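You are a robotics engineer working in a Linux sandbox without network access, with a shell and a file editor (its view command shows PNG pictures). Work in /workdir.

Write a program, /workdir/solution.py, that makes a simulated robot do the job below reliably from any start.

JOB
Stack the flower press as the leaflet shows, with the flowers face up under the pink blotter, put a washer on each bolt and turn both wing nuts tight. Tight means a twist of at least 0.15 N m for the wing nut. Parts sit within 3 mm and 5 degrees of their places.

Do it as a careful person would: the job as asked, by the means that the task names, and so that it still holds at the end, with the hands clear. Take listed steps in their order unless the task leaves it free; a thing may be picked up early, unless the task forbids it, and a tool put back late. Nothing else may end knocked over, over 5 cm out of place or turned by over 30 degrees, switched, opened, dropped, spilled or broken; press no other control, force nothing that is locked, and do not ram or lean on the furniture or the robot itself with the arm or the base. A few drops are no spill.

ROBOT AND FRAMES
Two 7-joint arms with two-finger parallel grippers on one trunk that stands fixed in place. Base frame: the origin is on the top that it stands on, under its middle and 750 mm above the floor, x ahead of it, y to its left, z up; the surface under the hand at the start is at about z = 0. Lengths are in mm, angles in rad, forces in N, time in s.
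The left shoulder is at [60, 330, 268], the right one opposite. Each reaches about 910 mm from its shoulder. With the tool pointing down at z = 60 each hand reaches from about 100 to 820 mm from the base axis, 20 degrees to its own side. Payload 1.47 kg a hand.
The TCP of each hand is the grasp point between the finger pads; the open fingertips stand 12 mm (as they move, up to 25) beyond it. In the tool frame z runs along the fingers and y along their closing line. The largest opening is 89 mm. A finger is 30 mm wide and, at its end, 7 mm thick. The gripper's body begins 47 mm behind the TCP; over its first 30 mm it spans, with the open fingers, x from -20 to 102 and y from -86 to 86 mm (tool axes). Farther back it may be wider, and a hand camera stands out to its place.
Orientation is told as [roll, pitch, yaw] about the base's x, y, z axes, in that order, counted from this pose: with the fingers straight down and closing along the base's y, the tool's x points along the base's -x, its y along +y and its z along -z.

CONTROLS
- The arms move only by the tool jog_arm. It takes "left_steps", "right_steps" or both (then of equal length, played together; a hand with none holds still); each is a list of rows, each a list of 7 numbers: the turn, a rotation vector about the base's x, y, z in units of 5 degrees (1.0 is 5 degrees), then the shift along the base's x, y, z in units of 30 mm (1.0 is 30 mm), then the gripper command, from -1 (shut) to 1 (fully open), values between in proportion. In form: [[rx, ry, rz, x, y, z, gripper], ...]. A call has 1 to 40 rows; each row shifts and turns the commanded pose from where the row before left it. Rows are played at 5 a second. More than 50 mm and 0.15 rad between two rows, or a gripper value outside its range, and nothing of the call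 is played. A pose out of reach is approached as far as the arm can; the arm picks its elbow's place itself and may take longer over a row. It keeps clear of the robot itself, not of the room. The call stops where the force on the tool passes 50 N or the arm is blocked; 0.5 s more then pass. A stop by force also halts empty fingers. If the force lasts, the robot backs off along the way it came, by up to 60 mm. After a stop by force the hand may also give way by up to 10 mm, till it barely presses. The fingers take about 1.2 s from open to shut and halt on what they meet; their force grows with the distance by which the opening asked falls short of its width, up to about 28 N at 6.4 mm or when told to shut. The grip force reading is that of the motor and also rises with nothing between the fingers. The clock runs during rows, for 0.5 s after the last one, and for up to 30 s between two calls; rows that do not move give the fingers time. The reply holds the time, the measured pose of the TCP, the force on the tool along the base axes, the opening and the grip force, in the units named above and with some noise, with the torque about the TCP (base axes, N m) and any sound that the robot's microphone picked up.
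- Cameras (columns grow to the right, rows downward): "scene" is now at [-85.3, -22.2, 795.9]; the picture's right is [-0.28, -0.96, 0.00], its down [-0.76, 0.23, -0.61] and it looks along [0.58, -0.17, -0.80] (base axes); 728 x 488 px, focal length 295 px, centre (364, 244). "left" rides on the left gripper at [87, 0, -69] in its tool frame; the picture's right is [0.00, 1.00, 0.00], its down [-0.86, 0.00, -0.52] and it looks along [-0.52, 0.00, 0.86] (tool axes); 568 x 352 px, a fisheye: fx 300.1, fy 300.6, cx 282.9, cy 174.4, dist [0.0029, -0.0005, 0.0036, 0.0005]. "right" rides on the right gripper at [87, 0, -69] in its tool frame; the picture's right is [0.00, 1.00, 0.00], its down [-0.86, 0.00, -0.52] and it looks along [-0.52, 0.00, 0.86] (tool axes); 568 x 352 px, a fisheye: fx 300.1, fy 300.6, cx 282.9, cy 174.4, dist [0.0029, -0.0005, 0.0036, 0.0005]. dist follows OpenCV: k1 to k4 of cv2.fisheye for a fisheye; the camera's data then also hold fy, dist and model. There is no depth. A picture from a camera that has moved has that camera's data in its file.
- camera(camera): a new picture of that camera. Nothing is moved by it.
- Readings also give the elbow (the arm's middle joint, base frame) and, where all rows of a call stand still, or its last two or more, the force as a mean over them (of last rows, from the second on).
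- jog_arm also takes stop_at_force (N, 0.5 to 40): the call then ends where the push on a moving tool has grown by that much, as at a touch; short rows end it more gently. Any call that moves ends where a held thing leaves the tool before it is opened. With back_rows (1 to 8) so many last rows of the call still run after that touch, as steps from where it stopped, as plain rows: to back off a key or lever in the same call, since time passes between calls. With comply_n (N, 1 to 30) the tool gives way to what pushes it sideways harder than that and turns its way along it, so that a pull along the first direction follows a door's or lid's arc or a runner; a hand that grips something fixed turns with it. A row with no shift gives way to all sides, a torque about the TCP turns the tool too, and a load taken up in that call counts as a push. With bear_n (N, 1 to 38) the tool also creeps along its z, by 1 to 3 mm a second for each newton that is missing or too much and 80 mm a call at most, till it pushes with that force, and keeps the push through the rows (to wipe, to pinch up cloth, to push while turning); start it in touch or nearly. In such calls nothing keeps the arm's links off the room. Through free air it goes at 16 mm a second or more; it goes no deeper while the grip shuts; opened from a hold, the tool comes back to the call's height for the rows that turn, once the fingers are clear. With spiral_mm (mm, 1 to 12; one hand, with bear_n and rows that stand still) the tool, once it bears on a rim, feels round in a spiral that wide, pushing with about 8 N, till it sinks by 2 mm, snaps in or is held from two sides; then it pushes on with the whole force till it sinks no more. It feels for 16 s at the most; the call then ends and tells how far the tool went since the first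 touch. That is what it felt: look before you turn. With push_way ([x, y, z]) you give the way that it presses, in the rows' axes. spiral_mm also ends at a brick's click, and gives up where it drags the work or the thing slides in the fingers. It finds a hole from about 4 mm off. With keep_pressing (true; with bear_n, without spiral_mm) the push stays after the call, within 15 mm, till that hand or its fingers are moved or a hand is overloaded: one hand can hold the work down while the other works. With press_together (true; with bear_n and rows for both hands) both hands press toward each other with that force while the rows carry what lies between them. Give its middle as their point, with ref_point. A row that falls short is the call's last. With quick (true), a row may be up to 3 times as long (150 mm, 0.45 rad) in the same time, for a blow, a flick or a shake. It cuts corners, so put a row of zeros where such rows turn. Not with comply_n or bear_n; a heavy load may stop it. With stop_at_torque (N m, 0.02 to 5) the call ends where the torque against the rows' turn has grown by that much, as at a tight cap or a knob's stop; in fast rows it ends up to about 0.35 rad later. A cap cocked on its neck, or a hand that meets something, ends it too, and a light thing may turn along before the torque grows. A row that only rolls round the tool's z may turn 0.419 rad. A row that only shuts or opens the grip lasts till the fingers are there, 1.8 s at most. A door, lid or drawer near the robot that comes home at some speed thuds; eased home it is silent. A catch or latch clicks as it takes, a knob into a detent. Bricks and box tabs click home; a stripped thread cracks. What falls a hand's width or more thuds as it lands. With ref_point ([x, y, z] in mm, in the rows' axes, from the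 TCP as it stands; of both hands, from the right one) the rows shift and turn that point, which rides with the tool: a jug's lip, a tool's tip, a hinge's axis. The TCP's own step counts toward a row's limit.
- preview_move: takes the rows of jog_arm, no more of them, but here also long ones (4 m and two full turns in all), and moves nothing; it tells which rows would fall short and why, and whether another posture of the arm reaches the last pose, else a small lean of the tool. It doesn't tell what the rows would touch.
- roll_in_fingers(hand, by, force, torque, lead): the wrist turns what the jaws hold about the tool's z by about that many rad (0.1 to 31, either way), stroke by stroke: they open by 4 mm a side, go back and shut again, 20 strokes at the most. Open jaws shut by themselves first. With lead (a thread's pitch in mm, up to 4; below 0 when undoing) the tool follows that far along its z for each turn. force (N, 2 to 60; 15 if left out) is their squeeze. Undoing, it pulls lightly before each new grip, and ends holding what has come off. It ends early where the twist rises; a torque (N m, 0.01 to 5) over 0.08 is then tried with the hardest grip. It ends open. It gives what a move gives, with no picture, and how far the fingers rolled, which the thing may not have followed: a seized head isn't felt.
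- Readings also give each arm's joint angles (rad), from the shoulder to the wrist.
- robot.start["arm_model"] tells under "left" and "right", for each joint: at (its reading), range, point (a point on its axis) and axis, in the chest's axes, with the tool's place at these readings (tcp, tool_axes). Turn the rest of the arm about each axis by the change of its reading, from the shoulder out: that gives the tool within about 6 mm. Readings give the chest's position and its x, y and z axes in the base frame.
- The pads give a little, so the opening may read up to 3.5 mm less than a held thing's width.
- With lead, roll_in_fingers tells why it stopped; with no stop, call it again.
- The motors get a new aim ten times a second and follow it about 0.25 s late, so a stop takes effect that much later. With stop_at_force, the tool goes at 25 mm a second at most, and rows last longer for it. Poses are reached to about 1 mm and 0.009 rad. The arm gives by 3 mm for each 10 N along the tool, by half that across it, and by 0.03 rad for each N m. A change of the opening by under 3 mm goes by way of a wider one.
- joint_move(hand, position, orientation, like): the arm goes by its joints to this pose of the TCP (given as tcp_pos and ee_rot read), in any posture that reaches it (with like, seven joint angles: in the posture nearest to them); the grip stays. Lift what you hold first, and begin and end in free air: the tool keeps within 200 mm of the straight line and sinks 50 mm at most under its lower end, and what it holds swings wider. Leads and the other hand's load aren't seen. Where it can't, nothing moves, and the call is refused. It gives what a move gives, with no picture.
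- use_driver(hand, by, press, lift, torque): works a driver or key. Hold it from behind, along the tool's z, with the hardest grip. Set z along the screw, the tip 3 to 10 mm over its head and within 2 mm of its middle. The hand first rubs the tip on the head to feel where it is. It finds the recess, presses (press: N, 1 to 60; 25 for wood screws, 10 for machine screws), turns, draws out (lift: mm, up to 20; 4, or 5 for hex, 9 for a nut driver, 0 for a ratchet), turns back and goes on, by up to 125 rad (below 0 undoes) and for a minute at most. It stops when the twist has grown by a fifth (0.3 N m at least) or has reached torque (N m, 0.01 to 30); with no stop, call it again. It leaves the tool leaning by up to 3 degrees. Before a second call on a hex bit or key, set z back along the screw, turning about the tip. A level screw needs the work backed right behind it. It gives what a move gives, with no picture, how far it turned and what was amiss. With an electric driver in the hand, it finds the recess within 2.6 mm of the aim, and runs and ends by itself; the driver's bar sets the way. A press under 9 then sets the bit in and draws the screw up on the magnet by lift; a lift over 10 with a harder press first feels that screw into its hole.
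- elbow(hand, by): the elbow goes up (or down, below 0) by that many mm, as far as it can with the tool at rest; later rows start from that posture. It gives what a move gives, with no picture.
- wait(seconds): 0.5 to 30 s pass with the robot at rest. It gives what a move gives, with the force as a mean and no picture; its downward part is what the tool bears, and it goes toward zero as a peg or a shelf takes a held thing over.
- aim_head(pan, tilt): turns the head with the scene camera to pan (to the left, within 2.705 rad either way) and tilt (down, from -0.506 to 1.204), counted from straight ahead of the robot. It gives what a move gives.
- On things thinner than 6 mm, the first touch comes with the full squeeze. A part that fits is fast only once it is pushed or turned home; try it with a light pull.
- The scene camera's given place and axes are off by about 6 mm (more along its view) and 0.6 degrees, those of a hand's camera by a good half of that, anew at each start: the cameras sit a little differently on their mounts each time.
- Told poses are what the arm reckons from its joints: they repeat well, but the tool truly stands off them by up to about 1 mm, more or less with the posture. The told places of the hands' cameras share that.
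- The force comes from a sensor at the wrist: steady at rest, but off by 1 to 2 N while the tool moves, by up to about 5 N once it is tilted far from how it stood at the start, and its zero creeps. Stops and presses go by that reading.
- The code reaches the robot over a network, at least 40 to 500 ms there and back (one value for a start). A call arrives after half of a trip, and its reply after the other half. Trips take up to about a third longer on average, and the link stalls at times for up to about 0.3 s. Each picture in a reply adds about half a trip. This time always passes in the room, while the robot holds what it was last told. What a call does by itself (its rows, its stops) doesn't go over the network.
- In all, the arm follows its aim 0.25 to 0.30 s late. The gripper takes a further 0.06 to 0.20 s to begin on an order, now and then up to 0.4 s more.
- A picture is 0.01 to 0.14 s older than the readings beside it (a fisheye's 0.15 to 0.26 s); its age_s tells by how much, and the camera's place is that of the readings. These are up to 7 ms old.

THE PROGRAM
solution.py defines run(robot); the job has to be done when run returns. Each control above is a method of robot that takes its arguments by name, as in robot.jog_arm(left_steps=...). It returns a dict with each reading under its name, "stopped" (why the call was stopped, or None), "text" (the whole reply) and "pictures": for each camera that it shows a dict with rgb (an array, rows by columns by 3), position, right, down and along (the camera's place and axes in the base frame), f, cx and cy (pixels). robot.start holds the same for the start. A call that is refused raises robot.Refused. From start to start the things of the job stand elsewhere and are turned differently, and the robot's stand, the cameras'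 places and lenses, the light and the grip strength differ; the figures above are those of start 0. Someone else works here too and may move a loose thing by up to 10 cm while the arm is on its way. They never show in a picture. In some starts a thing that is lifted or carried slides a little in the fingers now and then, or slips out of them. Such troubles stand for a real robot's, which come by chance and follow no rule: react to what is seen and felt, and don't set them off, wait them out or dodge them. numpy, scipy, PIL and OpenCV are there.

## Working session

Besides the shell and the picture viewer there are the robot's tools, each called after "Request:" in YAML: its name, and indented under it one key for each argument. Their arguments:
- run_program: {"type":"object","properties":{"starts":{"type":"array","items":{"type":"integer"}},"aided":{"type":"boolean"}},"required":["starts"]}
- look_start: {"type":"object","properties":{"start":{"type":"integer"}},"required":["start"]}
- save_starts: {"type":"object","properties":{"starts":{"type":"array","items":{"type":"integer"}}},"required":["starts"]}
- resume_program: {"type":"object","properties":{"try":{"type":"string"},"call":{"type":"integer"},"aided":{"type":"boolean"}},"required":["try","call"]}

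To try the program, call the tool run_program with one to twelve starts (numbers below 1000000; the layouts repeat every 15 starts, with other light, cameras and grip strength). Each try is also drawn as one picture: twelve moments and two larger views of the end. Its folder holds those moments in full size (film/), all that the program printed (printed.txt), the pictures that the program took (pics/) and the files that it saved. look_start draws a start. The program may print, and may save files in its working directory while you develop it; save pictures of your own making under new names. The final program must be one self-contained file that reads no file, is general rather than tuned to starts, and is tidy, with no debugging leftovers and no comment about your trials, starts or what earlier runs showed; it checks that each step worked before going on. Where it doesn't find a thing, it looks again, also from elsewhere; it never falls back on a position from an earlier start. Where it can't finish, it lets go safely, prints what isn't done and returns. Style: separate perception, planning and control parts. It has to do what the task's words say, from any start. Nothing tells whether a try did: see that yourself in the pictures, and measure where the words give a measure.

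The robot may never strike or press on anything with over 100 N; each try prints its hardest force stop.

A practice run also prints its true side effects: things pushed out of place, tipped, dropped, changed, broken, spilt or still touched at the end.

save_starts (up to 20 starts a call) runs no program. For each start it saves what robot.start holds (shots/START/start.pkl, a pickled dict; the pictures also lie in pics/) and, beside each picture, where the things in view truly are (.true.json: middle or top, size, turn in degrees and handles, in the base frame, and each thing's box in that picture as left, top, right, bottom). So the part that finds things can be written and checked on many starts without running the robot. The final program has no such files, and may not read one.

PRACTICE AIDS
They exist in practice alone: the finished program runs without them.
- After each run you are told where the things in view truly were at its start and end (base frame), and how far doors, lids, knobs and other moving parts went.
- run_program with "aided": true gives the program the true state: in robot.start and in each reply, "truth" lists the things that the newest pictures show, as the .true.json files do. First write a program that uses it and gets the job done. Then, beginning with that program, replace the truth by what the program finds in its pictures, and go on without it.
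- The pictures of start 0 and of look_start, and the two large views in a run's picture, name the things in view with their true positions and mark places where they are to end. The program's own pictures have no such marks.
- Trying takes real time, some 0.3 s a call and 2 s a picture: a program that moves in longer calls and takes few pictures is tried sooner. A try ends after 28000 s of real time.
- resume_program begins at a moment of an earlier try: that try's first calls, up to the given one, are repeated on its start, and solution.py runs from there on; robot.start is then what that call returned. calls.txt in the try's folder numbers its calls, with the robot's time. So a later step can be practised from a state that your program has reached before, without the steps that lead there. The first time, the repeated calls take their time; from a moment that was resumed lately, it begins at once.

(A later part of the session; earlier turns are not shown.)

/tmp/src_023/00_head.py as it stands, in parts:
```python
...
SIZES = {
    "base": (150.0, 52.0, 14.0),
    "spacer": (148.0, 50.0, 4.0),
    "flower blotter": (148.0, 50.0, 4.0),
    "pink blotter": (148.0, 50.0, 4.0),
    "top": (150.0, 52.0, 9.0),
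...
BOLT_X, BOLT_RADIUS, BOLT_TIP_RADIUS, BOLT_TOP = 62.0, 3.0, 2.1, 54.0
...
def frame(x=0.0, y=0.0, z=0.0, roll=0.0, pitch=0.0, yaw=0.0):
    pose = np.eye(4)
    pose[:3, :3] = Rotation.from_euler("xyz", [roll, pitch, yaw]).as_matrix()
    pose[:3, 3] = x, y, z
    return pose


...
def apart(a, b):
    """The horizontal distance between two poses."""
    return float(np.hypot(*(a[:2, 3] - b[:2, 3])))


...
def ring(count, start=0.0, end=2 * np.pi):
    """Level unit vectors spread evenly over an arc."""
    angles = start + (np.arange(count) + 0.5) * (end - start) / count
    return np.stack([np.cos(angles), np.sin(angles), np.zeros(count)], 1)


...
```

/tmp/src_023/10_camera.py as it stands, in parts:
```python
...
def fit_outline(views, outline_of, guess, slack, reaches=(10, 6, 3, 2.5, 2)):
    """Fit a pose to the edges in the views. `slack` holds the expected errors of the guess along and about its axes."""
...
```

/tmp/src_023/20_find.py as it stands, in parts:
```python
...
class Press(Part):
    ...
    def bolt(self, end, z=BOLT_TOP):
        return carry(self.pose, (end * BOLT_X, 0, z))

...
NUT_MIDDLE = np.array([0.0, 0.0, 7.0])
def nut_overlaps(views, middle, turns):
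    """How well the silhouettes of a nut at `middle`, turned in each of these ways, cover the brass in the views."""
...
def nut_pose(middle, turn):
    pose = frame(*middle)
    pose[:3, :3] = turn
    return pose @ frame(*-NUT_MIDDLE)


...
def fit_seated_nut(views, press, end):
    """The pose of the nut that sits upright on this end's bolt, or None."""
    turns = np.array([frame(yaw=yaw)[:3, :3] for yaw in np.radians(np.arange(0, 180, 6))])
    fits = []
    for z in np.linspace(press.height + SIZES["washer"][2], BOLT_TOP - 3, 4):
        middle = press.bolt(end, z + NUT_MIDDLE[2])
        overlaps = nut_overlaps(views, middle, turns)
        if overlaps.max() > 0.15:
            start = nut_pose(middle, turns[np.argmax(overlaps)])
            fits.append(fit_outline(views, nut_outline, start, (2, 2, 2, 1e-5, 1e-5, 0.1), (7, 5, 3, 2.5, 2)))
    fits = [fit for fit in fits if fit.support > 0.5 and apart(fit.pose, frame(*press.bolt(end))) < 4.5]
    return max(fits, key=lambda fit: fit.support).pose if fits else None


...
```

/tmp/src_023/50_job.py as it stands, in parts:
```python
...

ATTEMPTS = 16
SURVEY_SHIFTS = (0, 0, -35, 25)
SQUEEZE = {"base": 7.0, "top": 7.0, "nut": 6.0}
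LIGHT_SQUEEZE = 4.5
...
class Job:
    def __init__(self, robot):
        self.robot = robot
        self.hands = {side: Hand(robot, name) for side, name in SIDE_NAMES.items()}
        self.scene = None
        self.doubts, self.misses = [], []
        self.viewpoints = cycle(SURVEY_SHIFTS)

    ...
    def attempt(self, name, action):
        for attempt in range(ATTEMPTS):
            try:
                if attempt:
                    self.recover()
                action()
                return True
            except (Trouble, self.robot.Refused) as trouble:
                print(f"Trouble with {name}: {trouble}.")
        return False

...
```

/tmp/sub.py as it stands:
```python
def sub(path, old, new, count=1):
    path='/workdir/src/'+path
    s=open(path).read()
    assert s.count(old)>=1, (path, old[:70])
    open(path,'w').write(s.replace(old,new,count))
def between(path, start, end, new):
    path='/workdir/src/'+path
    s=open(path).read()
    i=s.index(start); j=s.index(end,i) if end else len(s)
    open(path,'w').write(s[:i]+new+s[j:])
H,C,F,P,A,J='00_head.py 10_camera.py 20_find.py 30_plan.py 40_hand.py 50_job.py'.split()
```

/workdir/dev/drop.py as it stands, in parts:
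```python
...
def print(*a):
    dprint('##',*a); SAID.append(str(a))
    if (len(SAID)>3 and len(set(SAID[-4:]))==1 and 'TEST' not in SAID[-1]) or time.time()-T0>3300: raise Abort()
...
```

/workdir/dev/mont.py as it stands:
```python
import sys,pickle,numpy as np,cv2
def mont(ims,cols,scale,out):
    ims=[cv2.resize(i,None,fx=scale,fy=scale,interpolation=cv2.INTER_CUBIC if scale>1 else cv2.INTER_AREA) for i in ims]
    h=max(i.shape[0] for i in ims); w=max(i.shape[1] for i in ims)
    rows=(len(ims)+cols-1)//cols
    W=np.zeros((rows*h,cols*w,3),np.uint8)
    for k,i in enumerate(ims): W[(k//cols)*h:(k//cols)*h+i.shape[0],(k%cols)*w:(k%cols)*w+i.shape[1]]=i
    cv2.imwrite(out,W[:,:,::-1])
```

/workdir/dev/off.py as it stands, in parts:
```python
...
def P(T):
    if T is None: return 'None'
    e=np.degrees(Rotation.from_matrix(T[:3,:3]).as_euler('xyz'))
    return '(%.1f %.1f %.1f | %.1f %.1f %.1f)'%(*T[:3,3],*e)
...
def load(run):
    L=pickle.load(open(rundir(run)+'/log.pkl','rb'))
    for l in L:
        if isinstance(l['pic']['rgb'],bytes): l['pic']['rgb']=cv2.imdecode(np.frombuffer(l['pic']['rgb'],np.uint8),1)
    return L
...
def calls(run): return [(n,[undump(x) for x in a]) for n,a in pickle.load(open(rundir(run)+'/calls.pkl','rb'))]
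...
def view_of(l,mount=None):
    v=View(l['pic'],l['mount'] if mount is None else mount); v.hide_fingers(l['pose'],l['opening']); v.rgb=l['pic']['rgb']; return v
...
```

View /tmp/a.png

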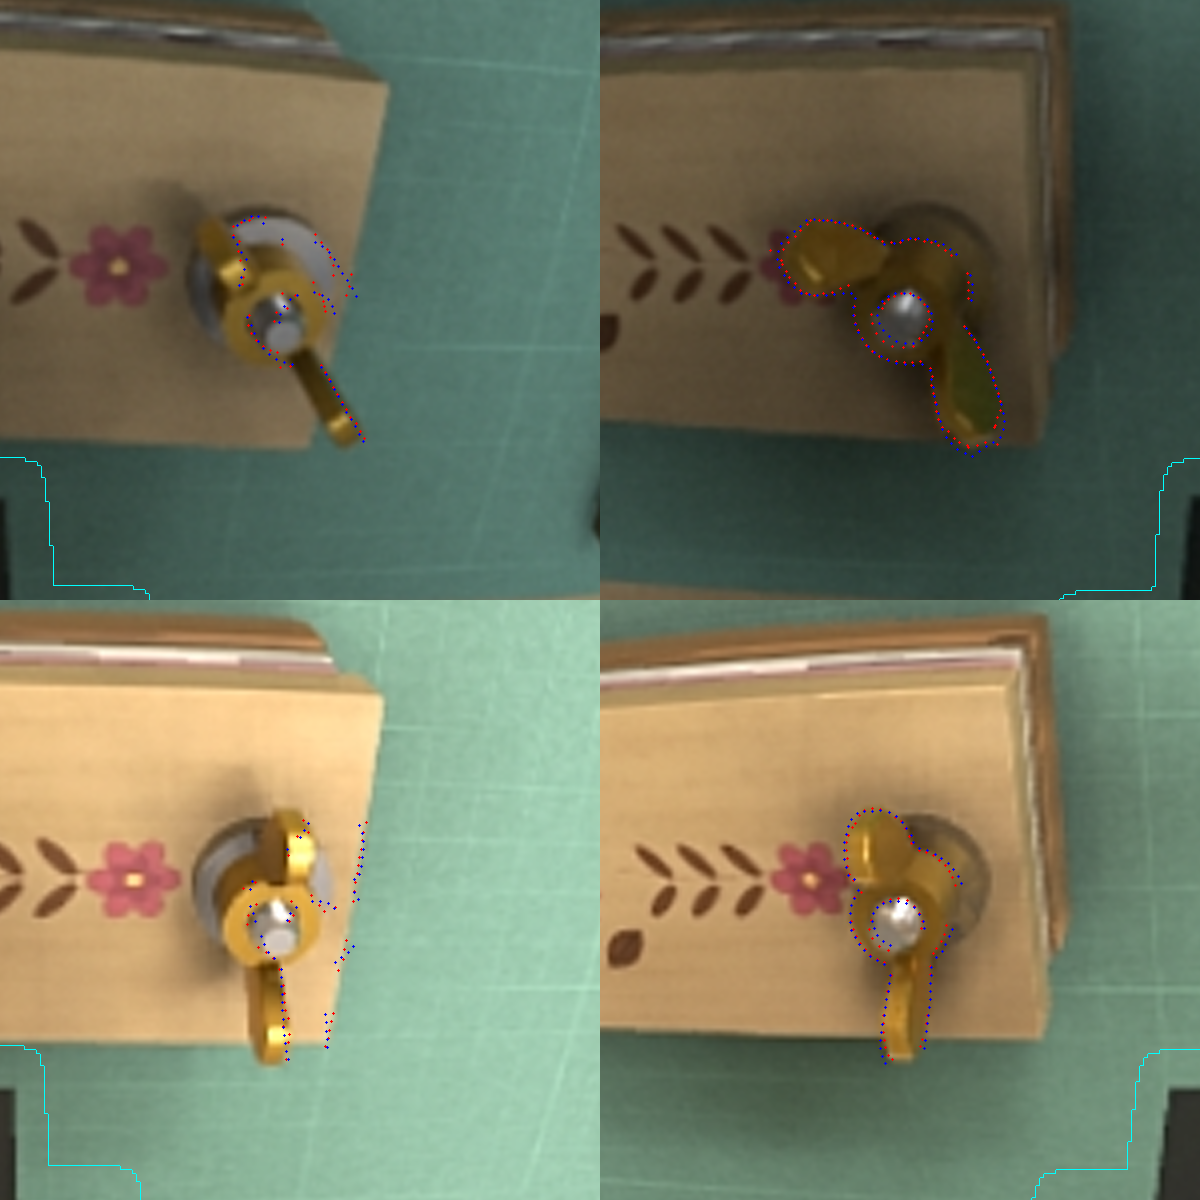

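```bash
cd /workdir && cat > /tmp/e7.py <<'EOF'
exec(open('/tmp/sub.py').read())
sub(F,'''        middle = press.bolt(end, z + NUT_MIDDLE[2])
        overlaps = nut_overlaps(views, middle, turns)
        if overlaps.max() > 0.15:
            start = nut_pose(middle, turns[np.argmax(overlaps)])
''','''        middles = press.bolt(end, z + NUT_MIDDLE[2]) + np.concatenate([np.zeros((1, 3)), 3 * ring(6)])
        overlaps = np.array([nut_overlaps(views, middle, turns) for middle in middles])
        if overlaps.max() > 0.15:
            place, turn = np.unravel_index(np.argmax(overlaps), overlaps.shape)
            start = nut_pose(middles[place], turns[turn])
''')
EOF
python /tmp/e7.py; cat > dev/reg3.py <<'EOF'
exec(open('/workdir/dev/off.py').read())
import re
for d in sorted(sum([glob.glob(f'/workdir/runs/{r}*') for r in sys.argv[2:]],[]))[int(sys.argv[1])::2]:
    run=d.split('/')[-1]; L=load(run); C=calls(run); txt=open(d+'/out.txt').read(); n_=0
    for i,(n,a) in enumerate(C):
        if n!='fit_seated_nut': continue
        m=re.search(r' > fit_seated_nut #%d (None|\((\S+) (\S+) (\S+) )'%i,txt); n_+=1
        old=None if m[1]=='None' else np.array([float(m[k]) for k in (2,3,4)])
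        new=fit_seated_nut([view_of(L[k]) for k in a[0]],*a[1:])
        if (old is None)!=(new is None) or (old is not None and np.linalg.norm(old-new[:3,3])>1.2): print(run,i,old,P(new),a[1].bolt(a[2]).round(1),flush=True)
    print(run,n_,end='; ',flush=True)
EOF
(timeout 570 python dev/reg3.py 0 023_ 022_ 021_ > /tmp/r0.txt 2>&1 &  timeout 570 python dev/reg3.py 1 023_ 022_ 021_ > /tmp/r1.txt 2>&1; wait); cat /tmp/r0.txt /tmp/r1.txt | sed 's/02._start[0-9]* [0-9]*; //g' | cut -c1-200; grep -o "; " /tmp/r0.txt /tmp/r1.txt | wc -l
```

```text
023_start134 127 None (429.2 -139.3 55.6 | -0.0 -0.0 1.4) [ 431.4 -143.    62. ]
36
```

```bash
cd /workdir && cat > /tmp/v10.py <<'EOF'
exec(open('/workdir/dev/off.py').read())
import time
for run,i in (('023_start135',109),('023_start134',127)):
    L=load(run); C=calls(run); n,a=C[i]
    views=[view_of(L[k]) for k in a[0]]; press,end=a[1],a[2]; print(press.bolt(end))
    turns = np.array([frame(yaw=yaw)[:3, :3] for yaw in np.radians(np.arange(0, 180, 6))]); fits=[]; t=time.time()
    for z in np.linspace(press.height + SIZES["washer"][2], BOLT_TOP - 3, 4):
      for sh in np.concatenate([np.zeros((1, 3)), 3.5 * ring(6)]):
        middle = press.bolt(end, z + NUT_MIDDLE[2])+sh; overlaps = nut_overlaps(views, middle, turns)
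        start = nut_pose(middle, turns[np.argmax(overlaps)])
        f=fit_outline(views, nut_outline, start, (2, 2, 2, 1e-5, 1e-5, 0.1), (7, 5, 3, 2.5, 2)); fits.append((f.support,P(start),round(float(overlaps.max()),2),P(f.pose)))
    print(time.time()-t)
    for f in sorted(fits)[::-1][:7]: print(f)
EOF
python /tmp/v10.py
```

```text
[419.07502279 -35.63963951  62.00001626]
3.5539486408233643
(np.float64(0.7447795823665894), '(419.1 -32.1 56.1 | 0.0 0.0 42.0)', 0.47, '(414.7 -34.0 50.0 | 0.0 0.0 37.6)')
(np.float64(0.7354988399071926), '(416.0 -33.9 53.1 | 0.0 0.0 36.0)', 0.6, '(414.7 -34.0 49.9 | 0.0 0.0 37.6)')
(np.float64(0.7331786542923434), '(416.0 -37.4 53.1 | 0.0 0.0 24.0)', 0.46, '(414.7 -34.0 49.9 | 0.0 0.0 37.6)')
(np.float64(0.7331786542923434), '(416.0 -33.9 56.1 | 0.0 0.0 36.0)', 0.46, '(414.7 -34.0 50.0 | 0.0 0.0 37.6)')
(np.float64(0.7331786542923434), '(416.0 -33.9 50.2 | 0.0 0.0 36.0)', 0.66, '(414.7 -34.0 49.9 | 0.0 0.0 37.6)')
(np.float64(0.5365296803652968), '(422.1 -37.4 59.0 | 0.0 0.0 36.0)', 0.39, '(417.8 -36.1 55.5 | 0.0 0.0 36.4)')
(np.float64(0.5365296803652968), '(416.0 -37.4 56.1 | 0.0 0.0 30.0)', 0.44, '(417.8 -36.1 55.4 | 0.0 0.0 36.5)')
[ 431.42384589 -143.01772448   62.00000878]
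3.6150991916656494
(np.float64(0.8484848484848485), '(428.4 -141.3 50.2 | 0.0 0.0 0.0)', 0.64, '(426.5 -140.6 50.4 | 0.0 0.0 0.2)')
(np.float64(0.8434343434343434), '(431.4 -139.5 56.1 | 0.0 0.0 0.0)', 0.49, '(426.5 -140.6 50.5 | 0.0 0.0 0.2)')
(np.float64(0.8434343434343434), '(428.4 -141.3 56.1 | 0.0 0.0 0.0)', 0.52, '(426.5 -140.6 50.5 | 0.0 0.0 0.2)')
(np.float64(0.8409090909090909), '(428.4 -141.3 53.1 | 0.0 0.0 0.0)', 0.66, '(426.5 -140.6 50.5 | 0.0 0.0 0.2)')
(np.float64(0.8383838383838383), '(431.4 -139.5 53.1 | 0.0 0.0 0.0)', 0.5, '(426.5 -140.6 50.5 | 0.0 0.0 0.2)')
(np.float64(0.5326633165829145), '(431.4 -139.5 59.0 | 0.0 0.0 0.0)', 0.41, '(429.3 -139.2 55.8 | -0.0 -0.0 1.5)')
(np.float64(0.4949748743718593), '(431.4 -143.0 59.0 | 0.0 0.0 0.0)', 0.41, '(430.5 -143.5 57.8 | 0.0 0.0 -0.9)')
```

```bash
cd /workdir && cat > /tmp/e8.py <<'EOF'
exec(open('/tmp/sub.py').read())
sub(F,'''apart(fit.pose, frame(*press.bolt(end))) < 4.5]''','''apart(fit.pose, frame(*press.bolt(end))) < 7.5]''')
EOF
python /tmp/e8.py; (timeout 570 python dev/reg3.py 0 023_ 020_ 019_ 018_ > /tmp/r0.txt 2>&1 &  timeout 570 python dev/reg3.py 1 023_ 020_ 019_ 018_ > /tmp/r1.txt 2>&1; wait); cat /tmp/r0.txt /tmp/r1.txt | sed 's/0.._start[0-9]* [0-9]*; //g' | cut -c1-200; grep -o "; " /tmp/r0.txt /tmp/r1.txt | wc -l
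```

```text
023_start135 109 [417.8 -36.   55.3] (414.7 -34.0 49.9 | 0.0 0.0 37.6) [419.1 -35.6  62. ]
023_start134 127 None (426.5 -140.6 50.4 | 0.0 0.0 0.2) [ 431.4 -143.    62. ]
48
```

```bash
cd /workdir; grep -h "^## " runs/0{17,18,19,20,21,22,23}_*/out.txt | grep -v "sits on\|TEST\|stacked and" | sed 's/.*: the/the/; s/[0-9.]* mm/N mm/; s/row [0-9]*/row N/' | cut -c1-110 | sort | uniq -c | sort -rn | head -40; grep -l Traceback runs/0{17,18,19,20,21,22,23}_*/out.txt; cat > /tmp/e9.py <<'EOF'
exec(open('/tmp/sub.py').read())
sub(J,'''        self.robot = robot
        self.hands = {side''','''        self.setbacks = (Trouble, robot.Refused, *FAILED_FITS)
        self.hands = {side''')
sub(J,'''            except (Trouble, self.robot.Refused) as trouble:
                print(f"Trouble with''','''            except self.setbacks as trouble:
                print(f"Trouble with''')
sub(J,'''        except (Trouble, self.robot.Refused) as trouble:
            print(f"The hands are''','''        except self.setbacks as trouble:
            print(f"The hands are''')
sub(J,'''ATTEMPTS = 16
''','''ATTEMPTS = 16
FAILED_FITS = (ValueError, cv2.error)
''')
EOF
python /tmp/e9.py; grep -n "self.robot" src/50_job.py
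```

```text
     81 ## Trouble with the right washer: no washer is to be seen.
     29 the nut does not sit square in the fingers.
     27 the fingers have no room at the flower blotter.
     24 the nut slipped out of the fingers.
     23 the washer has moved.
     22 ## Trouble with layer 2, the flower blotter: no flower blotter is to be seen.
     21 the fingers had no room at the nut.
     20 the held thing left the tool; the commanded pose is now the measured one.
     17 the fingers have no room at the spacer.
     14 the fingers had no room at the flower blotter.
     14 the arm was blocked (upper arm on something outside); the commanded pose is now the measured one.
     11 the washer is not where it was seen.
     11 the nut has moved.
     11 ## Trouble with the left washer: it is not on the bolt.
     10 the fingers have no room at the pink blotter.
      9 the fingers had no room at the spacer.
      8 the washer slipped out of the fingers.
      8 the fingers missed the washer.
      8 the base slipped out of the fingers.
      8 ## [ABORT]
      8 ## Trouble with starting the right nut: no nut is to be seen.
      8 ## Trouble with layer 5, the top: no top is to be seen.
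      7 the flower blotter slipped out of the fingers.
      7 the bolts are not where they were.
      6 the fingers have no room at the nut.
      6 ## Not done: layer 2, the flower blotter; layer 3, the pink blotter; layer 4, the spacer; layer 5, the top; th
      5 the right washer; starting the left nut; starting the right nut; tightening the left nut; tightening the right
      5 the nut is not where it was seen.
      5 the fingers had no room at the top.
      5 the fingers had no room at the pink blotter.
      4 the spacer slipped out of the fingers.
      4 the press does not look complete.
      4 the fingers missed the top.
      3 the top is not where it was seen.
      3 the left hand did not get to its place.
      3 the fingers missed the nut.
      3 the fingers had no room at the washer.
      3 the base is not where it was seen.
      3 ## Not done: starting the right nut; tightening the left nut; tightening the right nut; trying the left nut ag
      3 ## Not done: layer 1, the spacer; layer 2, the flower blotter; layer 3, the pink blotter; layer 4, the spacer;
```

```bash
cd /workdir && ls && wc -l src/*.py && diff -r /tmp/src_023 src | head -150
```

```text
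__pycache__
dev
pics
runs
shots
solution.py
src
start0
   191 src/00_head.py
   341 src/10_camera.py
   616 src/20_find.py
   448 src/30_plan.py
   151 src/40_hand.py
   502 src/50_job.py
  2249 total
diff -r /tmp/src_023/20_find.py src/20_find.py
583,584c583,584
<         middle = press.bolt(end, z + NUT_MIDDLE[2])
<         overlaps = nut_overlaps(views, middle, turns)
---
>         middles = press.bolt(end, z + NUT_MIDDLE[2]) + np.concatenate([np.zeros((1, 3)), 3 * ring(6)])
>         overlaps = np.array([nut_overlaps(views, middle, turns) for middle in middles])
586c586,587
<             start = nut_pose(middle, turns[np.argmax(overlaps)])
---
>             place, turn = np.unravel_index(np.argmax(overlaps), overlaps.shape)
>             start = nut_pose(middles[place], turns[turn])
588c589
<     fits = [fit for fit in fits if fit.support > 0.5 and apart(fit.pose, frame(*press.bolt(end))) < 4.5]
---
>     fits = [fit for fit in fits if fit.support > 0.5 and apart(fit.pose, frame(*press.bolt(end))) < 7.5]
diff -r /tmp/src_023/50_job.py src/50_job.py
7a8
> FAILED_FITS = (ValueError, cv2.error)
19c20
<         self.robot = robot
---
>         self.setbacks = (Trouble, robot.Refused, *FAILED_FITS)
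485c486
<             except (Trouble, self.robot.Refused) as trouble:
---
>             except self.setbacks as trouble:
495c496
<         except (Trouble, self.robot.Refused) as trouble:
---
>         except self.setbacks as trouble:
```

```bash
cd /workdir && cat src/00_head.py src/50_job.py
```

```text
"""Assemble the flower press and tighten its wing nuts.

Lengths are in mm and angles in rad. The world frame is the robot's base frame with the table at z = 0.
A part's frame has its origin in the middle of its underside, x along its length and z up.
The hand frame has its origin in the TCP, x away from the camera, y along the closing line and z up the fingers.
"""
from copy import copy
from dataclasses import dataclass, replace
from functools import partial
from itertools import cycle, product

import cv2
import numpy as np
from scipy.optimize import least_squares
from scipy.spatial.transform import Rotation

# ======================================================================================================================
# The kit
# ======================================================================================================================

SIZES = {
    "base": (150.0, 52.0, 14.0),
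    "spacer": (148.0, 50.0, 4.0),
    "flower blotter": (148.0, 50.0, 4.0),
    "pink blotter": (148.0, 50.0, 4.0),
    "top": (150.0, 52.0, 9.0),
    "washer": (18.0, 18.0, 4.0),
    "nut": (32.0, 12.4, 17.0),
}
LEAFLET_ORDER = ("spacer", "flower blotter", "pink blotter", "spacer", "top")
PLATES = frozenset(LEAFLET_ORDER)
KIT = LEAFLET_ORDER + ("washer", "washer", "nut", "nut")
ENDS = (1, -1)

BOLT_X, BOLT_RADIUS, BOLT_TIP_RADIUS, BOLT_TOP = 62.0, 3.0, 2.1, 54.0
PLATE_HOLE, WASHER_HOLE, NUT_HOLE = 3.5, 3.3, 3.2
HUB_RADIUS, HUB_HEIGHT, WING_THICKNESS = 6.1, 8.0, 3.1
WING_OUTLINE = ((5.3, 2.0), (9.0, 3.0), (13.0, 6.5), (15.7, 10.5), (16.0, 13.5), (15.0, 16.0), (13.0, 17.0),
                (11.0, 16.8), (9.5, 15.0), (5.3, 8.0))

BASE_FACE = 13.2
LEAFLET_WIDTH, LEAFLET_LENGTH, LEAFLET_LEAN = 420.0, 297.0, np.radians(27)

TABLE_EDGE = 640.0
MAT_SIZE = (250.0, 570.0, 8.0)
MAT_TOP = MAT_SIZE[2]
PLATE_REST = 16.0
PLATE_SEATS = ((-86.0, -195.0), (0.0, -195.0), (86.0, -195.0), (-86.0, 195.0), (0.0, 195.0))
MAT_FIXTURES = (
    [((x - 20, y + dy - 4, MAT_TOP), (x + 20, y + dy + 4, PLATE_REST)) for x, y in PLATE_SEATS for dy in (-40, 40)]
    + [((82, y - 3, MAT_TOP), (88, y + 3, 16)) for y in (160, 230)]
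    + [((64.5, y - 5.5, MAT_TOP), (75.5, y + 5.5, 15)) for y in (-50, 50)]
    + [((68, y - 2, 15), (72, y + 2, 21)) for y in (-50, 50)]
)

UP = np.array([0.0, 0.0, 1.0])


class Trouble(Exception):
    """A step did not work; the caller may try it again."""


# ======================================================================================================================
# Geometry
# ======================================================================================================================

def frame(x=0.0, y=0.0, z=0.0, roll=0.0, pitch=0.0, yaw=0.0):
    pose = np.eye(4)
    pose[:3, :3] = Rotation.from_euler("xyz", [roll, pitch, yaw]).as_matrix()
    pose[:3, 3] = x, y, z
    return pose


LEFTWARD = frame(yaw=np.pi / 2)


def nudge(six):
    """The pose that a shift and a rotation vector give."""
    pose = np.eye(4)
    pose[:3, :3] = cv2.Rodrigues(np.asarray(six[3:6], float))[0]
    pose[:3, 3] = six[:3]
    return pose


def shifted(pose, dx=0.0, dy=0.0, dz=0.0):
    """The pose moved along the world's axes."""
    return frame(dx, dy, dz) @ pose


def turned(pose, pivot, rotation_vector):
    """The pose turned about a point, with the rotation given along the world's axes."""
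    return frame(*pivot) @ nudge(np.concatenate([np.zeros(3), rotation_vector])) @ frame(*-np.asarray(pivot)) @ pose


def inverse(pose):
    return np.linalg.inv(pose)


def carry(pose, points):
    return np.asarray(points, float) @ pose[:3, :3].T + pose[:3, 3]


def unit(vectors):
    return vectors / (np.linalg.norm(vectors, axis=-1, keepdims=True) + 1e-12)


def angle_between(a, b):
    return float(np.arccos(np.clip(a @ b, -1, 1)))


def yaw_of(pose):
    return float(np.arctan2(pose[1, 0], pose[0, 0]))


def tilt_of(pose):
    return angle_between(pose[:3, 2], UP)


def levelled(pose, z=None):
    return frame(pose[0, 3], pose[1, 3], pose[2, 3] if z is None else z, yaw=yaw_of(pose))


def at_height(pose, z):
    return shifted(pose, dz=z - pose[2, 3])


def facing_as(pose, other):
    """Of the two equal poses of a part that looks the same after half a turn, the one nearer to `other`."""
    return pose if pose[:3, 0] @ other[:3, 0] >= 0 else pose @ frame(yaw=np.pi)


def apart(a, b):
    """The horizontal distance between two poses."""
    return float(np.hypot(*(a[:2, 3] - b[:2, 3])))


def wrap(angle, period=2 * np.pi):
    return (angle + period / 2) % period - period / 2


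def ring(count, start=0.0, end=2 * np.pi):
    """Level unit vectors spread evenly over an arc."""
    angles = start + (np.arange(count) + 0.5) * (end - start) / count
    return np.stack([np.cos(angles), np.sin(angles), np.zeros(count)], 1)


def box_corners(low, high):
    return np.array([[x, y, z] for x in (low[0], high[0]) for y in (low[1], high[1]) for z in (low[2], high[2])], float)


def box_points(low, high, spacing=3.5):
    """Points spread over the surface of a box."""
    ticks = [np.linspace(a, b, int((b - a) / spacing) + 2) for a, b in zip(low, high)]
    points = np.stack(np.meshgrid(*ticks), -1).reshape(-1, 3)
    return points[np.any((points == low) | (points == high), 1)]


def is_behind(pose, box, eye, points):
    """Whether a box at this pose stands between the eye and each point."""
    eye, points = carry(inverse(pose), eye), carry(inverse(pose), points)
    cuts = [(np.array(corner) - eye) / (points - eye + 1e-9) for corner in box]
    return np.minimum(*cuts).max(-1) < np.minimum(np.maximum(*cuts).min(-1), 1)


def box_of(kind):
    length, width, height = SIZES[kind]
    return (-length / 2, -width / 2, 0.0), (length / 2, width / 2, height)


def finger_length(opening):
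    """How far the fingertips stand beyond the TCP."""
    return float(np.interp(opening, [0, 18, 30, 40, 50, 60, 75, 89], [24.7, 25.1, 24.9, 24.1, 22.9, 21.1, 17.3, 12.2]))


def finger_boxes(opening):
    """Boxes (low, high) in the hand frame that enclose the fingers and their linkages."""
    half, tip = opening / 2, -finger_length(opening)
    sections = ((15, half, half + 7, tip, tip + 18), (15, half, half + 15, tip + 18, tip + 42),
                (21, half + 3, half + 24, tip + 36, tip + 52), (24, half + 3, max(half + 42, 60), tip + 48, 77))
    boxes = []
    for depth, inner, outer, bottom, top in sections:
        boxes.append(((-depth, inner, bottom), (depth, outer, top)))
        boxes.append(((-depth, -outer, bottom), (depth, -inner, top)))
    return boxes


def gripper_boxes(opening):
    """The fingers, the camera with its bracket, the gripper's body and the wrist."""
    return finger_boxes(opening) + [((-104, -25, 47), (0, 25, 110)), ((-40, -55, 47), (40, 55, 160)),
                                    ((-60, -60, 160), (60, 60, 300))]



# ======================================================================================================================
# Control: the job
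# ======================================================================================================================

ATTEMPTS = 16
FAILED_FITS = (ValueError, cv2.error)
SURVEY_SHIFTS = (0, 0, -35, 25)
SQUEEZE = {"base": 7.0, "top": 7.0, "nut": 6.0}
LIGHT_SQUEEZE = 4.5
THREADING_SEARCH = ((0, 0), (-0.8, 0), (0.8, 0), (0, 0), (0, 0.9), (0, -0.9), (-1.6, 0), (1.6, 0))
FORK_OPENING, CLEAR_OF_WINGS = 13.5, 42.0
TIGHT, MAX_STROKES = 0.33, 26
SIDE_NAMES = {1: "left", -1: "right"}


class Job:
    def __init__(self, robot):
        self.setbacks = (Trouble, robot.Refused, *FAILED_FITS)
        self.hands = {side: Hand(robot, name) for side, name in SIDE_NAMES.items()}
        self.scene = None
        self.doubts, self.misses = [], []
        self.viewpoints = cycle(SURVEY_SHIFTS)

    # ---- Getting about ----

    def obstacles(self, hand):
        carries_press = hand.load is not None and hand.load.kind == "base"
        return Obstacles(self.scene, self.scene.press if carries_press else None)

    def way_to(self, hand, goal):
        boxes = gripper_boxes(hand.asked_opening)
        if hand.load:
            points = hand.load.points()
            boxes.append((points.min(0), points.max(0)))
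        return plan_way(self.obstacles(hand), hand.side, frame(*hand.aim), goal, boxes)

    def travel(self, hand, goal):
        hand.move(*self.way_to(hand, goal))

    def take(self, side):
        """The hand of this side in its rest posture, with the other one out of its way."""
        for hand in (self.hands[-side], self.hands[side]):
            hand.park()
        return self.hands[side]

    def take_nearer(self, part, bound_for=None):
        """The hand that has less far to reach across, to a part and to the point that it is bound for."""
        y = part.pose[1, 3] if bound_for is None else 0.6 * part.pose[1, 3] + 0.4 * bound_for[1]
        return self.take(1 if y > 0 else -1)

    # ---- Looking ----

    def views_from_above(self, side, second_round=False, aside=0):
        hand = self.take(side)
        hand.asked_opening = 0.0
        views = []
        for pose in survey_poses(side, second_round, aside):
            hand.move(pose)
            views.append(hand.look())
        return views

    def survey(self, whole_kit=True):
        """Look over the table, and once more from other places if something is missing."""
        views, before, aside = [], self.scene, next(self.viewpoints)
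        for thorough in (False, True):
            views += [view for side in (-1, 1) for view in self.views_from_above(side, thorough, aside)]
            self.scene = read_scene(views, before, thorough)
            if self.scene and (self.scene.holds_whole_kit() or not whole_kit):
                return
        if self.scene is None:
            raise Trouble("the mat is not in view")

    def screen_for(self, part):
        """The press, if it may hide a part."""
        return None if self.scene.press.is_under(part.points().mean(0)) else self.scene.press

    def close_views(self, hand, part):
        hand.asked_opening = 0.0
        views, screen = [], self.screen_for(part)
        for pose in sorted(close_poses(hand.side, part, screen), key=lambda pose: apart(pose, hand.pose)):
            self.travel(hand, pose)
            views.append(hand.look(screen))
        return views

    def see_press(self, hand):
        """Bring the press's pose and state up to date. Returns whether it was seen."""
        press = replace(self.scene.press, pose=facing_as(self.scene.press.pose, LEFTWARD), sure=False)
        found = read_press(self.close_views(hand, press), press)
        self.scene.press = found or press
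        return found is not None

    def calibrate(self, side):
        """Find out how this hand's camera sits, from several views of a plate on its rails."""
        if self.scene is None:
            self.survey(whole_kit=False)
        plates = [part for part in find_boards(self.views_from_above(side), [PLATE_REST + 4])
                  if lies_on_rails(part, self.scene.mat)]
        if not plates:
            raise Trouble("no plate is seen on its rails")
        hand = self.hands[side]
        plate = min(plates, key=lambda part: apart(part.pose, frame(520, side * 250)) + self.doubt(part))
        fits = []
        for pose in calibration_poses(side, plate.pose):
            self.travel(hand, pose)
            fits.append(fit_level_plate(hand.look(), replace(plate, pose=fits[0].pose) if fits else plate))
        mount, pose, miss = calibrate_mount(fits, PLATE_REST)
        on_rails = lies_on_rails(replace(plate, pose=pose), self.scene.mat)
        if min(fit.support for fit in fits) < 0.55 or miss > 0.45 or not on_rails:
            self.doubts.append(plate.pose)
            raise Trouble("the views of the plate do not agree")
        hand.mount = mount

    def doubt(self, part):
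        """A cost for a part at a place where a closer look has failed before."""
        return 1000 * sum(apart(part.pose, pose) < 15 for pose in self.doubts)

    def choose(self, kind, point):
        """The loose part of this kind that lies nearest to a point; a plate that is off its rails comes first."""
        parts = [part for part in self.scene.parts if part.kind == kind]
        if not parts:
            raise Trouble(f"no {kind} is to be seen")
        return min(parts, key=lambda part: apart(part.pose, frame(*point)) + self.doubt(part)
                   + 300 * lies_on_rails(part, self.scene.mat))

    def follow_load(self, hand, view):
        """Bring the load's pose in the fingers up to date. Returns how far it has moved there, or None."""
        found = fit_held(view, replace(hand.load, pose=hand.load_pose), hand.pose)
        if found is None:
            return None
        ends = np.array([(-1, 0, 0), (1, 0, 0)]) * SIZES[found.kind][0] / 2
        moved = np.linalg.norm(carry(found.pose, ends) - carry(hand.load_pose, ends), axis=1).max()
        hand.load.pose = inverse(hand.pose) @ found.pose
        return moved

    # ---- Picking up and putting down ----

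    def pick_up(self, part, bound_for):
        """Returns the hand that holds the part and whether the part sits square in it."""
        hand = self.take_nearer(part, bound_for)
        found = fit_part(self.close_views(hand, part), part)
        if found is None:
            self.doubts.append(part.pose)
            raise Trouble(f"the {part.kind} is not where it was seen")
        part.pose = found.pose
        obstacles = Obstacles(self.scene, part)
        plans = [(cost + (0 if side == hand.side else 5), side, grasp)
                 for side in SIDE_NAMES for cost, grasp in plan_grasps(obstacles, side, part, self.misses)]
        for _, side, grasp in sorted(plans, key=lambda plan: plan[0]):
            hand, goal = hand if side == hand.side else self.take(side), part.pose @ grasp.pose
            hand.asked_opening = grasp.opening
            way = self.way_to(hand, goal @ frame(z=APPROACH))
            if hand.can_reach(*way, goal):
                hand.move(*way)
                self.close_on(hand, part, grasp)
                return hand, grasp.square
        if is_wedged_by_press(self.scene, part, self.misses):
            self.move_press()
        else:
            self.push(hand, part)
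        raise Trouble(f"the fingers had no room at the {part.kind}")

    def push(self, hand, part):
        """Push a part with the shut fingers to where it can be grasped."""
        plans = [(cost + (0 if side == hand.side else 5), side, track)
                 for side in SIDE_NAMES for cost, track in plan_pushes(self.scene, side, part, self.misses)]
        for _, side, (first, last) in sorted(plans, key=lambda plan: plan[0]):
            hand = hand if side == hand.side else self.take(side)
            hand.asked_opening = 0.0
            way = self.way_to(hand, shifted(first, dz=APPROACH))
            if not hand.can_reach(*way, first, last):
                continue
            self.misses.append(first)
            hand.move(*way)
            hand.settle(way[-1])
            touched = hand.advance(APPROACH - 3, 3.0, 3.0) or hand.advance(5, 2.0, 0.8)
            if hand.pose[2, 3] < first[2, 3] + 2.5:
                hand.lift(1.0 if touched else 2.0)
                shift = last[:3, 3] - first[:3, 3]
                hand.advance(np.linalg.norm(shift), 6.0, 3.0, unit(shift))
                hand.advance(2, 6.0, 2.0, -unit(shift))
            return

    def last_look(self, hand, part):
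        """The pose of a part as seen from just above it, unless it is hidden from there."""
        view, turn = hand.look(self.screen_for(part)), 1e-5 if part.kind == "washer" else 0.03
        if not part.is_board and view.sees(part.points()).mean() < 0.4:
            return part.pose
        fit = fit_outline([view], part.outline, part.pose, level_slack(1.5, turn), (6, 3, 2.5, 2))
        if fit.support < 0.45:
            raise Trouble(f"the {part.kind} has moved")
        return fit.pose

    def close_on(self, hand, part, grasp):
        """From just above a part: go down, grip and lift."""
        pose = self.last_look(hand, part)
        goal = pose @ grasp.pose
        down = -goal[:3, 2]
        hand.settle(goal @ frame(z=APPROACH))
        self.misses.append(goal)
        if not hand.advance(APPROACH - (4 if grasp.on_ground else 0), 4.0, 3.0, down) and grasp.on_ground:
            hand.advance(9, 2.5, 0.8, down)
        if grasp.on_ground and abs(goal[2, 1]) > 0.15:
            hand.lift(1.5)
            hand.set_opening(grasp.width + 3.5)
            hand.advance(9, 2.5, 0.8, down)
        if (goal[:3, 3] - hand.pose[:3, 3]) @ down > 2.5:
            raise Trouble(f"a finger met something on its way to the {part.kind}")
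        if grasp.on_ground:
            hand.lift(max(finger_length(grasp.width) - finger_length(hand.opening), 0) + 0.2)
        hand.set_opening(max(grasp.width - SQUEEZE.get(part.kind, LIGHT_SQUEEZE), 0))
        if not hand.grips():
            raise Trouble(f"the fingers missed the {part.kind}")
        self.misses.pop()
        held = inverse(hand.pose) @ pose
        off_middle = carry(held, (0, 0, SIZES[part.kind][2] / 2))[1] if grasp.square else 0
        hand.load = replace(part, pose=shifted(held, dy=-off_middle))
        self.scene.parts = [other for other in self.scene.parts if other is not part]
        hand.lift(10, step=3.0)

    def put_down(self, hand):
        """Lay the load on a free place."""
        load = hand.load
        for _, goal in plan_put_downs(self.scene, hand.side, load, hand.opening, hand.load_pose):
            way = self.way_to(hand, shifted(goal, dz=10))
            if hand.can_reach(*way, goal):
                break
        else:
            raise Trouble(f"there is no place to put the {load.kind}")
        hand.move(*way, step=25.0)
        hand.advance(12, 3.0, 1.2)
        laid = replace(load, pose=levelled(hand.load_pose, PLATE_REST if load.kind in PLATES else MAT_TOP))
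        hand.release(10)
        if load.kind == "base":
            self.scene.press = laid
        else:
            self.scene.parts.append(laid)
        hand.move(frame(*hand.aim) @ frame(z=APPROACH), step=8.0, rest=0)

    def fetch(self, kind, point):
        """Pick up a part so that it sits square in the fingers, if need be by laying it straight first."""
        for _ in range(4):
            hand, square = self.pick_up(self.choose(kind, point), point)
            hand.lift(25)
            seen = self.follow_load(hand, hand.look()) is not None
            if square and seen and tilt_of(hand.load.pose) < 0.2:
                return hand
            self.put_down(hand)
        raise Trouble(f"the {kind} does not sit square in the fingers")

    # ---- Building the press ----

    def place_base(self):
        self.survey()
        press = self.scene.press
        if press is None:
            raise Trouble("the base is not to be seen")
        if not lies_fit_for_work(self.scene) or work_room(Obstacles(self.scene, press), press.pose) > 5:
            self.move_press()
        elif not self.see_press(self.take_nearer(press)):
            raise Trouble("the base is not where it was seen")

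    def move_press(self):
        hand, _ = self.pick_up(self.scene.press, self.scene.mat[:3, 3])
        self.put_down(hand)
        if not (self.see_press(hand) and lies_fit_for_work(self.scene)):
            raise Trouble("the base does not lie where it was put")

    def ready_press(self):
        """The press, set anew if it does not lie fit for the work."""
        if not (lies_fit_for_work(self.scene) and (self.scene.press.sure or self.scene.press_is_covered())):
            self.move_press()
        return self.scene.press

    def sight_bolts(self, hand, end):
        """Measure the bolts and the load with the same camera. Returns the load's pose just above the tips."""
        press, views = self.scene.press, []
        for pose in sighting_poses(press, threading_pose(hand.side, press, hand.load, end), hand.load, end):
            self.travel(hand, pose)
            views.append(hand.look())
            if self.follow_load(hand, views[-1]) is None or tilt_of(hand.load.pose) > 0.35:
                raise Trouble(f"the {hand.load.kind} has shifted in the fingers")
            views[-1].hide(hand.load_pose, [box_of(hand.load.kind)])
        pose = fit_bolts(views, press, (end,) if end else ENDS)
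        if pose is None:
            raise Trouble("the bolts are not where they were")
        press.pose = pose
        return threading_pose(hand.side, press, hand.load, end)

    def thread(self, hand, end):
        """Lower the load onto one bolt, or onto both (`end` 0), till the tips are in its holes."""
        for offset in THREADING_SEARCH:
            target = shifted(self.sight_bolts(hand, end), *(hand.pose[:2, :2] @ offset))
            for _ in range(3):
                goal = target @ inverse(hand.load.pose)
                hand.move(shifted(goal, dz=8), goal, step=20.0)
                hand.settle(goal)
                moved = self.follow_load(hand, hand.look())
                if moved is None or moved < 0.9:
                    break
            hand.advance(10, 2.0 if hand.load.kind == "nut" else 2.5, 0.8)
            if hand.load_pose[2, 3] < self.scene.press.bolt(end)[2] - 2.7:
                return
            hand.lift(14, step=5.0)
        raise Trouble(f"the {hand.load.kind} does not go onto the bolts")

    def lay_on_stack(self, hand, end):
        """Thread the load, take it down as far as the fingertips allow, let go and look at the press."""
        self.thread(hand, end)
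        lowest = min(hand.load_pose[2, 3], hand.pose[2, 3] - finger_length(hand.opening))
        room = lowest - self.scene.press.bolt(0, self.scene.press.height)[2] - 1.5
        if room > 0:
            hand.advance(room, 4.0, 2.5)
        hand.release()
        hand.lift(40)
        self.see_press(hand)

    def stack(self, count):
        """Bring the press to this many layers."""
        press = self.ready_press()
        if press.layers < count:
            self.lay_on_stack(self.fetch(LEAFLET_ORDER[count - 1], press.bolt(0)), 0)
        if self.scene.press.layers < count:
            raise Trouble("it does not lie flat on the stack")

    def put_washer(self, end):
        press = self.ready_press()
        if end not in press.washers:
            self.lay_on_stack(self.fetch("washer", press.bolt(end)), end)
        if end not in self.scene.press.washers:
            raise Trouble("it is not on the bolt")

    def start_nut(self, end):
        """Set a nut on the bolt and turn it, bearing lightly, till its thread has taken."""
        press = self.ready_press()
        if end not in press.nuts:
            hand = self.fetch("nut", press.bolt(end))
            self.thread(hand, end)
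            axis, hand.load = hand.load_pose[:3, 3], None
            hand.turn_about(axis, -THREADING_TURN, 0.12, bear_n=3)
            hand.release()
            hand.lift(30)
            self.see_press(hand)
        if end not in self.scene.press.nuts:
            raise Trouble("it is not on the bolt")

    # ---- Tightening ----

    def hold_press(self, side):
        """Grip the press at the end on this side. Returns the hand that holds it; the other one is at rest."""
        if not self.see_press(self.take(side)):
            raise Trouble("the press is not where it was")
        if not (lies_fit_for_work(self.scene) and is_easy_to_hold(self.scene.press)):
            self.move_press()
        hand, goal = self.take(side), holding_pose(self.scene.press, side)
        hand.asked_opening = 70.0
        self.travel(hand, levelled(goal, 160))
        hand.move(at_height(goal, 160), shifted(goal, dz=30))
        if hand.advance(30, 6.0, 4.0):
            raise Trouble("a finger met something beside the press")
        hand.settle(goal, 0.6, 2)
        hand.set_opening(SIZES["base"][1] - 3)
        if not hand.grips():
            raise Trouble("the fingers missed the press")
        return hand

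    def see_nut(self, hand, end):
        press = self.scene.press
        nut = fit_seated_nut(self.close_views(hand, Part("nut", frame(*press.bolt(end)))), press, end)
        if nut is None:
            raise Trouble("the nut is not seen on its bolt")
        return nut

    def wind_up(self, hand, axis, zero):
        """Turn on in small steps for as long as the nut resists. Returns the twist that it bears at rest."""
        for _ in range(16):
            hand.pause()
            twist = hand.twist - zero
            if not 0.05 < twist < TIGHT:
                break
            hand.turn_about(axis, -0.04, 0.04, stop_at_torque=2 * TIGHT)
        return twist

    def turn_tight(self, hand, nut):
        """Turn a nut stroke by stroke with the fingers as a fork about its wings. Returns the twist reached."""
        axis, middle = nut[:3, 3], middle_yaw(hand.side, nut)
        height = self.scene.press.bolt(0, self.scene.press.height + 7)[2] + finger_length(FORK_OPENING)
        wound_up = middle + np.radians(30)
        fork = frame(*axis[:2], height, yaw=wound_up + wrap(yaw_of(nut) - wound_up, np.pi))
        hand.asked_opening = CLEAR_OF_WINGS
        self.travel(hand, shifted(fork, dz=28))
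        if hand.advance(28, 5.0, 4.0):
            raise Trouble("a finger met something beside the nut")
        hand.settle(fork)
        for _ in range(MAX_STROKES):
            hand.pause()
            zero = hand.twist
            hand.set_opening(FORK_OPENING)
            if hand.opening > FORK_OPENING + 8:
                raise Trouble("the wings stand across the fingers")
            for _ in range(4):
                hand.turn_about(axis, middle - np.pi / 2 - hand.aim[5], 0.1, stop_at_torque=0.12)
                twist = self.wind_up(hand, axis, zero)
                if twist >= TIGHT:
                    return twist
                if hand.aim[5] < middle - np.radians(75):
                    break
            hand.set_opening(CLEAR_OF_WINGS)
            hand.move(frame(*fork[:3, 3], yaw=hand.aim[5] + np.radians(190)), rest=0)
        raise Trouble("the nut keeps turning freely")

    def tighten(self, end):
        """One hand holds the far end of the press while the other turns this end's nut."""
        holder, turner = self.hold_press(-end), self.hands[end]
        nut = self.see_nut(turner, end)
        try:
            twist = self.turn_tight(turner, nut)
        finally:
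            turner.set_opening(CLEAR_OF_WINGS)
        turner.lift(30)
        press = self.scene.press
        gap = self.see_nut(turner, end)[2, 3] - press.bolt(end, press.foot(end))[2]
        turner.park()
        holder.release(18)
        holder.park()
        if gap > 2.2:
            raise Trouble(f"the nut binds {gap:.1f} mm above its washer")
        print(f"The {SIDE_NAMES[end]} nut sits on its washer and bears {twist:.2f} N m.")

    def check(self):
        press_seen = self.see_press(self.take_nearer(self.scene.press))
        if not press_seen or self.scene.press.built_in() != KIT:
            raise Trouble("the press does not look complete")

    # ---- The whole ----

    def let_go(self):
        """Take both hands off the work, lay down what they hold and bring them to the side."""
        for hand in sorted(self.hands.values(), key=lambda hand: tilt_of(hand.pose)):
            try:
                if hand.load is None and hand.grips() and not hand.resting:
                    hand.release()
                if hand.aim[2] < 130:
                    hand.lift(130 - hand.aim[2])
                if hand.load:
                    self.put_down(hand)
            except Trouble as trouble:
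                print(f"Letting go: {trouble}.")
                self.let_go_in_place(hand)
            hand.park()

    @staticmethod
    def let_go_in_place(hand):
        if hand.load:
            hand.advance(hand.aim[2], 3.0, 3.0)
            hand.release()
        hand.lift(max(130 - hand.aim[2], 1))

    def recover(self):
        """Start afresh from what is on the table now."""
        self.let_go()
        press = self.scene and self.scene.press
        in_place = press and self.see_press(self.take_nearer(press))
        self.survey()
        if press and not in_place:
            self.see_press(self.take_nearer(self.scene.press))

    def steps(self):
        steps = [(f"calibrating the {name} camera", partial(self.calibrate, side)) for side, name in SIDE_NAMES.items()]
        steps.append(("placing the base", self.place_base))
        for count, kind in enumerate(LEAFLET_ORDER, 1):
            steps.append((f"layer {count}, the {kind}", partial(self.stack, count)))
        for what, action in (("the {} washer", self.put_washer), ("starting the {} nut", self.start_nut),
                             ("tightening the {} nut", self.tighten)):
            steps += [(what.format(name), partial(action, end)) for end, name in SIDE_NAMES.items()]
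        return steps + [("trying the left nut again", partial(self.tighten, 1)), ("the last look", self.check)]

    def attempt(self, name, action):
        for attempt in range(ATTEMPTS):
            try:
                if attempt:
                    self.recover()
                action()
                return True
            except self.setbacks as trouble:
                print(f"Trouble with {name}: {trouble}.")
        return False

    def run(self):
        steps = self.steps()
        while steps and self.attempt(*steps[0]):
            steps.pop(0)
        try:
            self.let_go()
        except self.setbacks as trouble:
            print(f"The hands are not at rest: {trouble}.")
        print("Not done: " + "; ".join(name for name, _ in steps) + "." if steps else "The press is stacked and tight.")


def run(robot):
    Job(robot).run()
```

```bash
cd /workdir && cat src/*.py > solution.py && python -m pyflakes solution.py; awk 'length>120' solution.py | wc -l; grep -nE "open\(|pickle|truth|imwrite|start [0-9]|TODO|debug" solution.py; python -c "import solution; print('ok')"; md5sum solution.py; rm -rf /tmp/src_024; cp -r src /tmp/src_024
```

```text
0
ok
919194b7980d5c245a4a9e1707acf790  solution.py
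python3.13: No module named pyflakes
```

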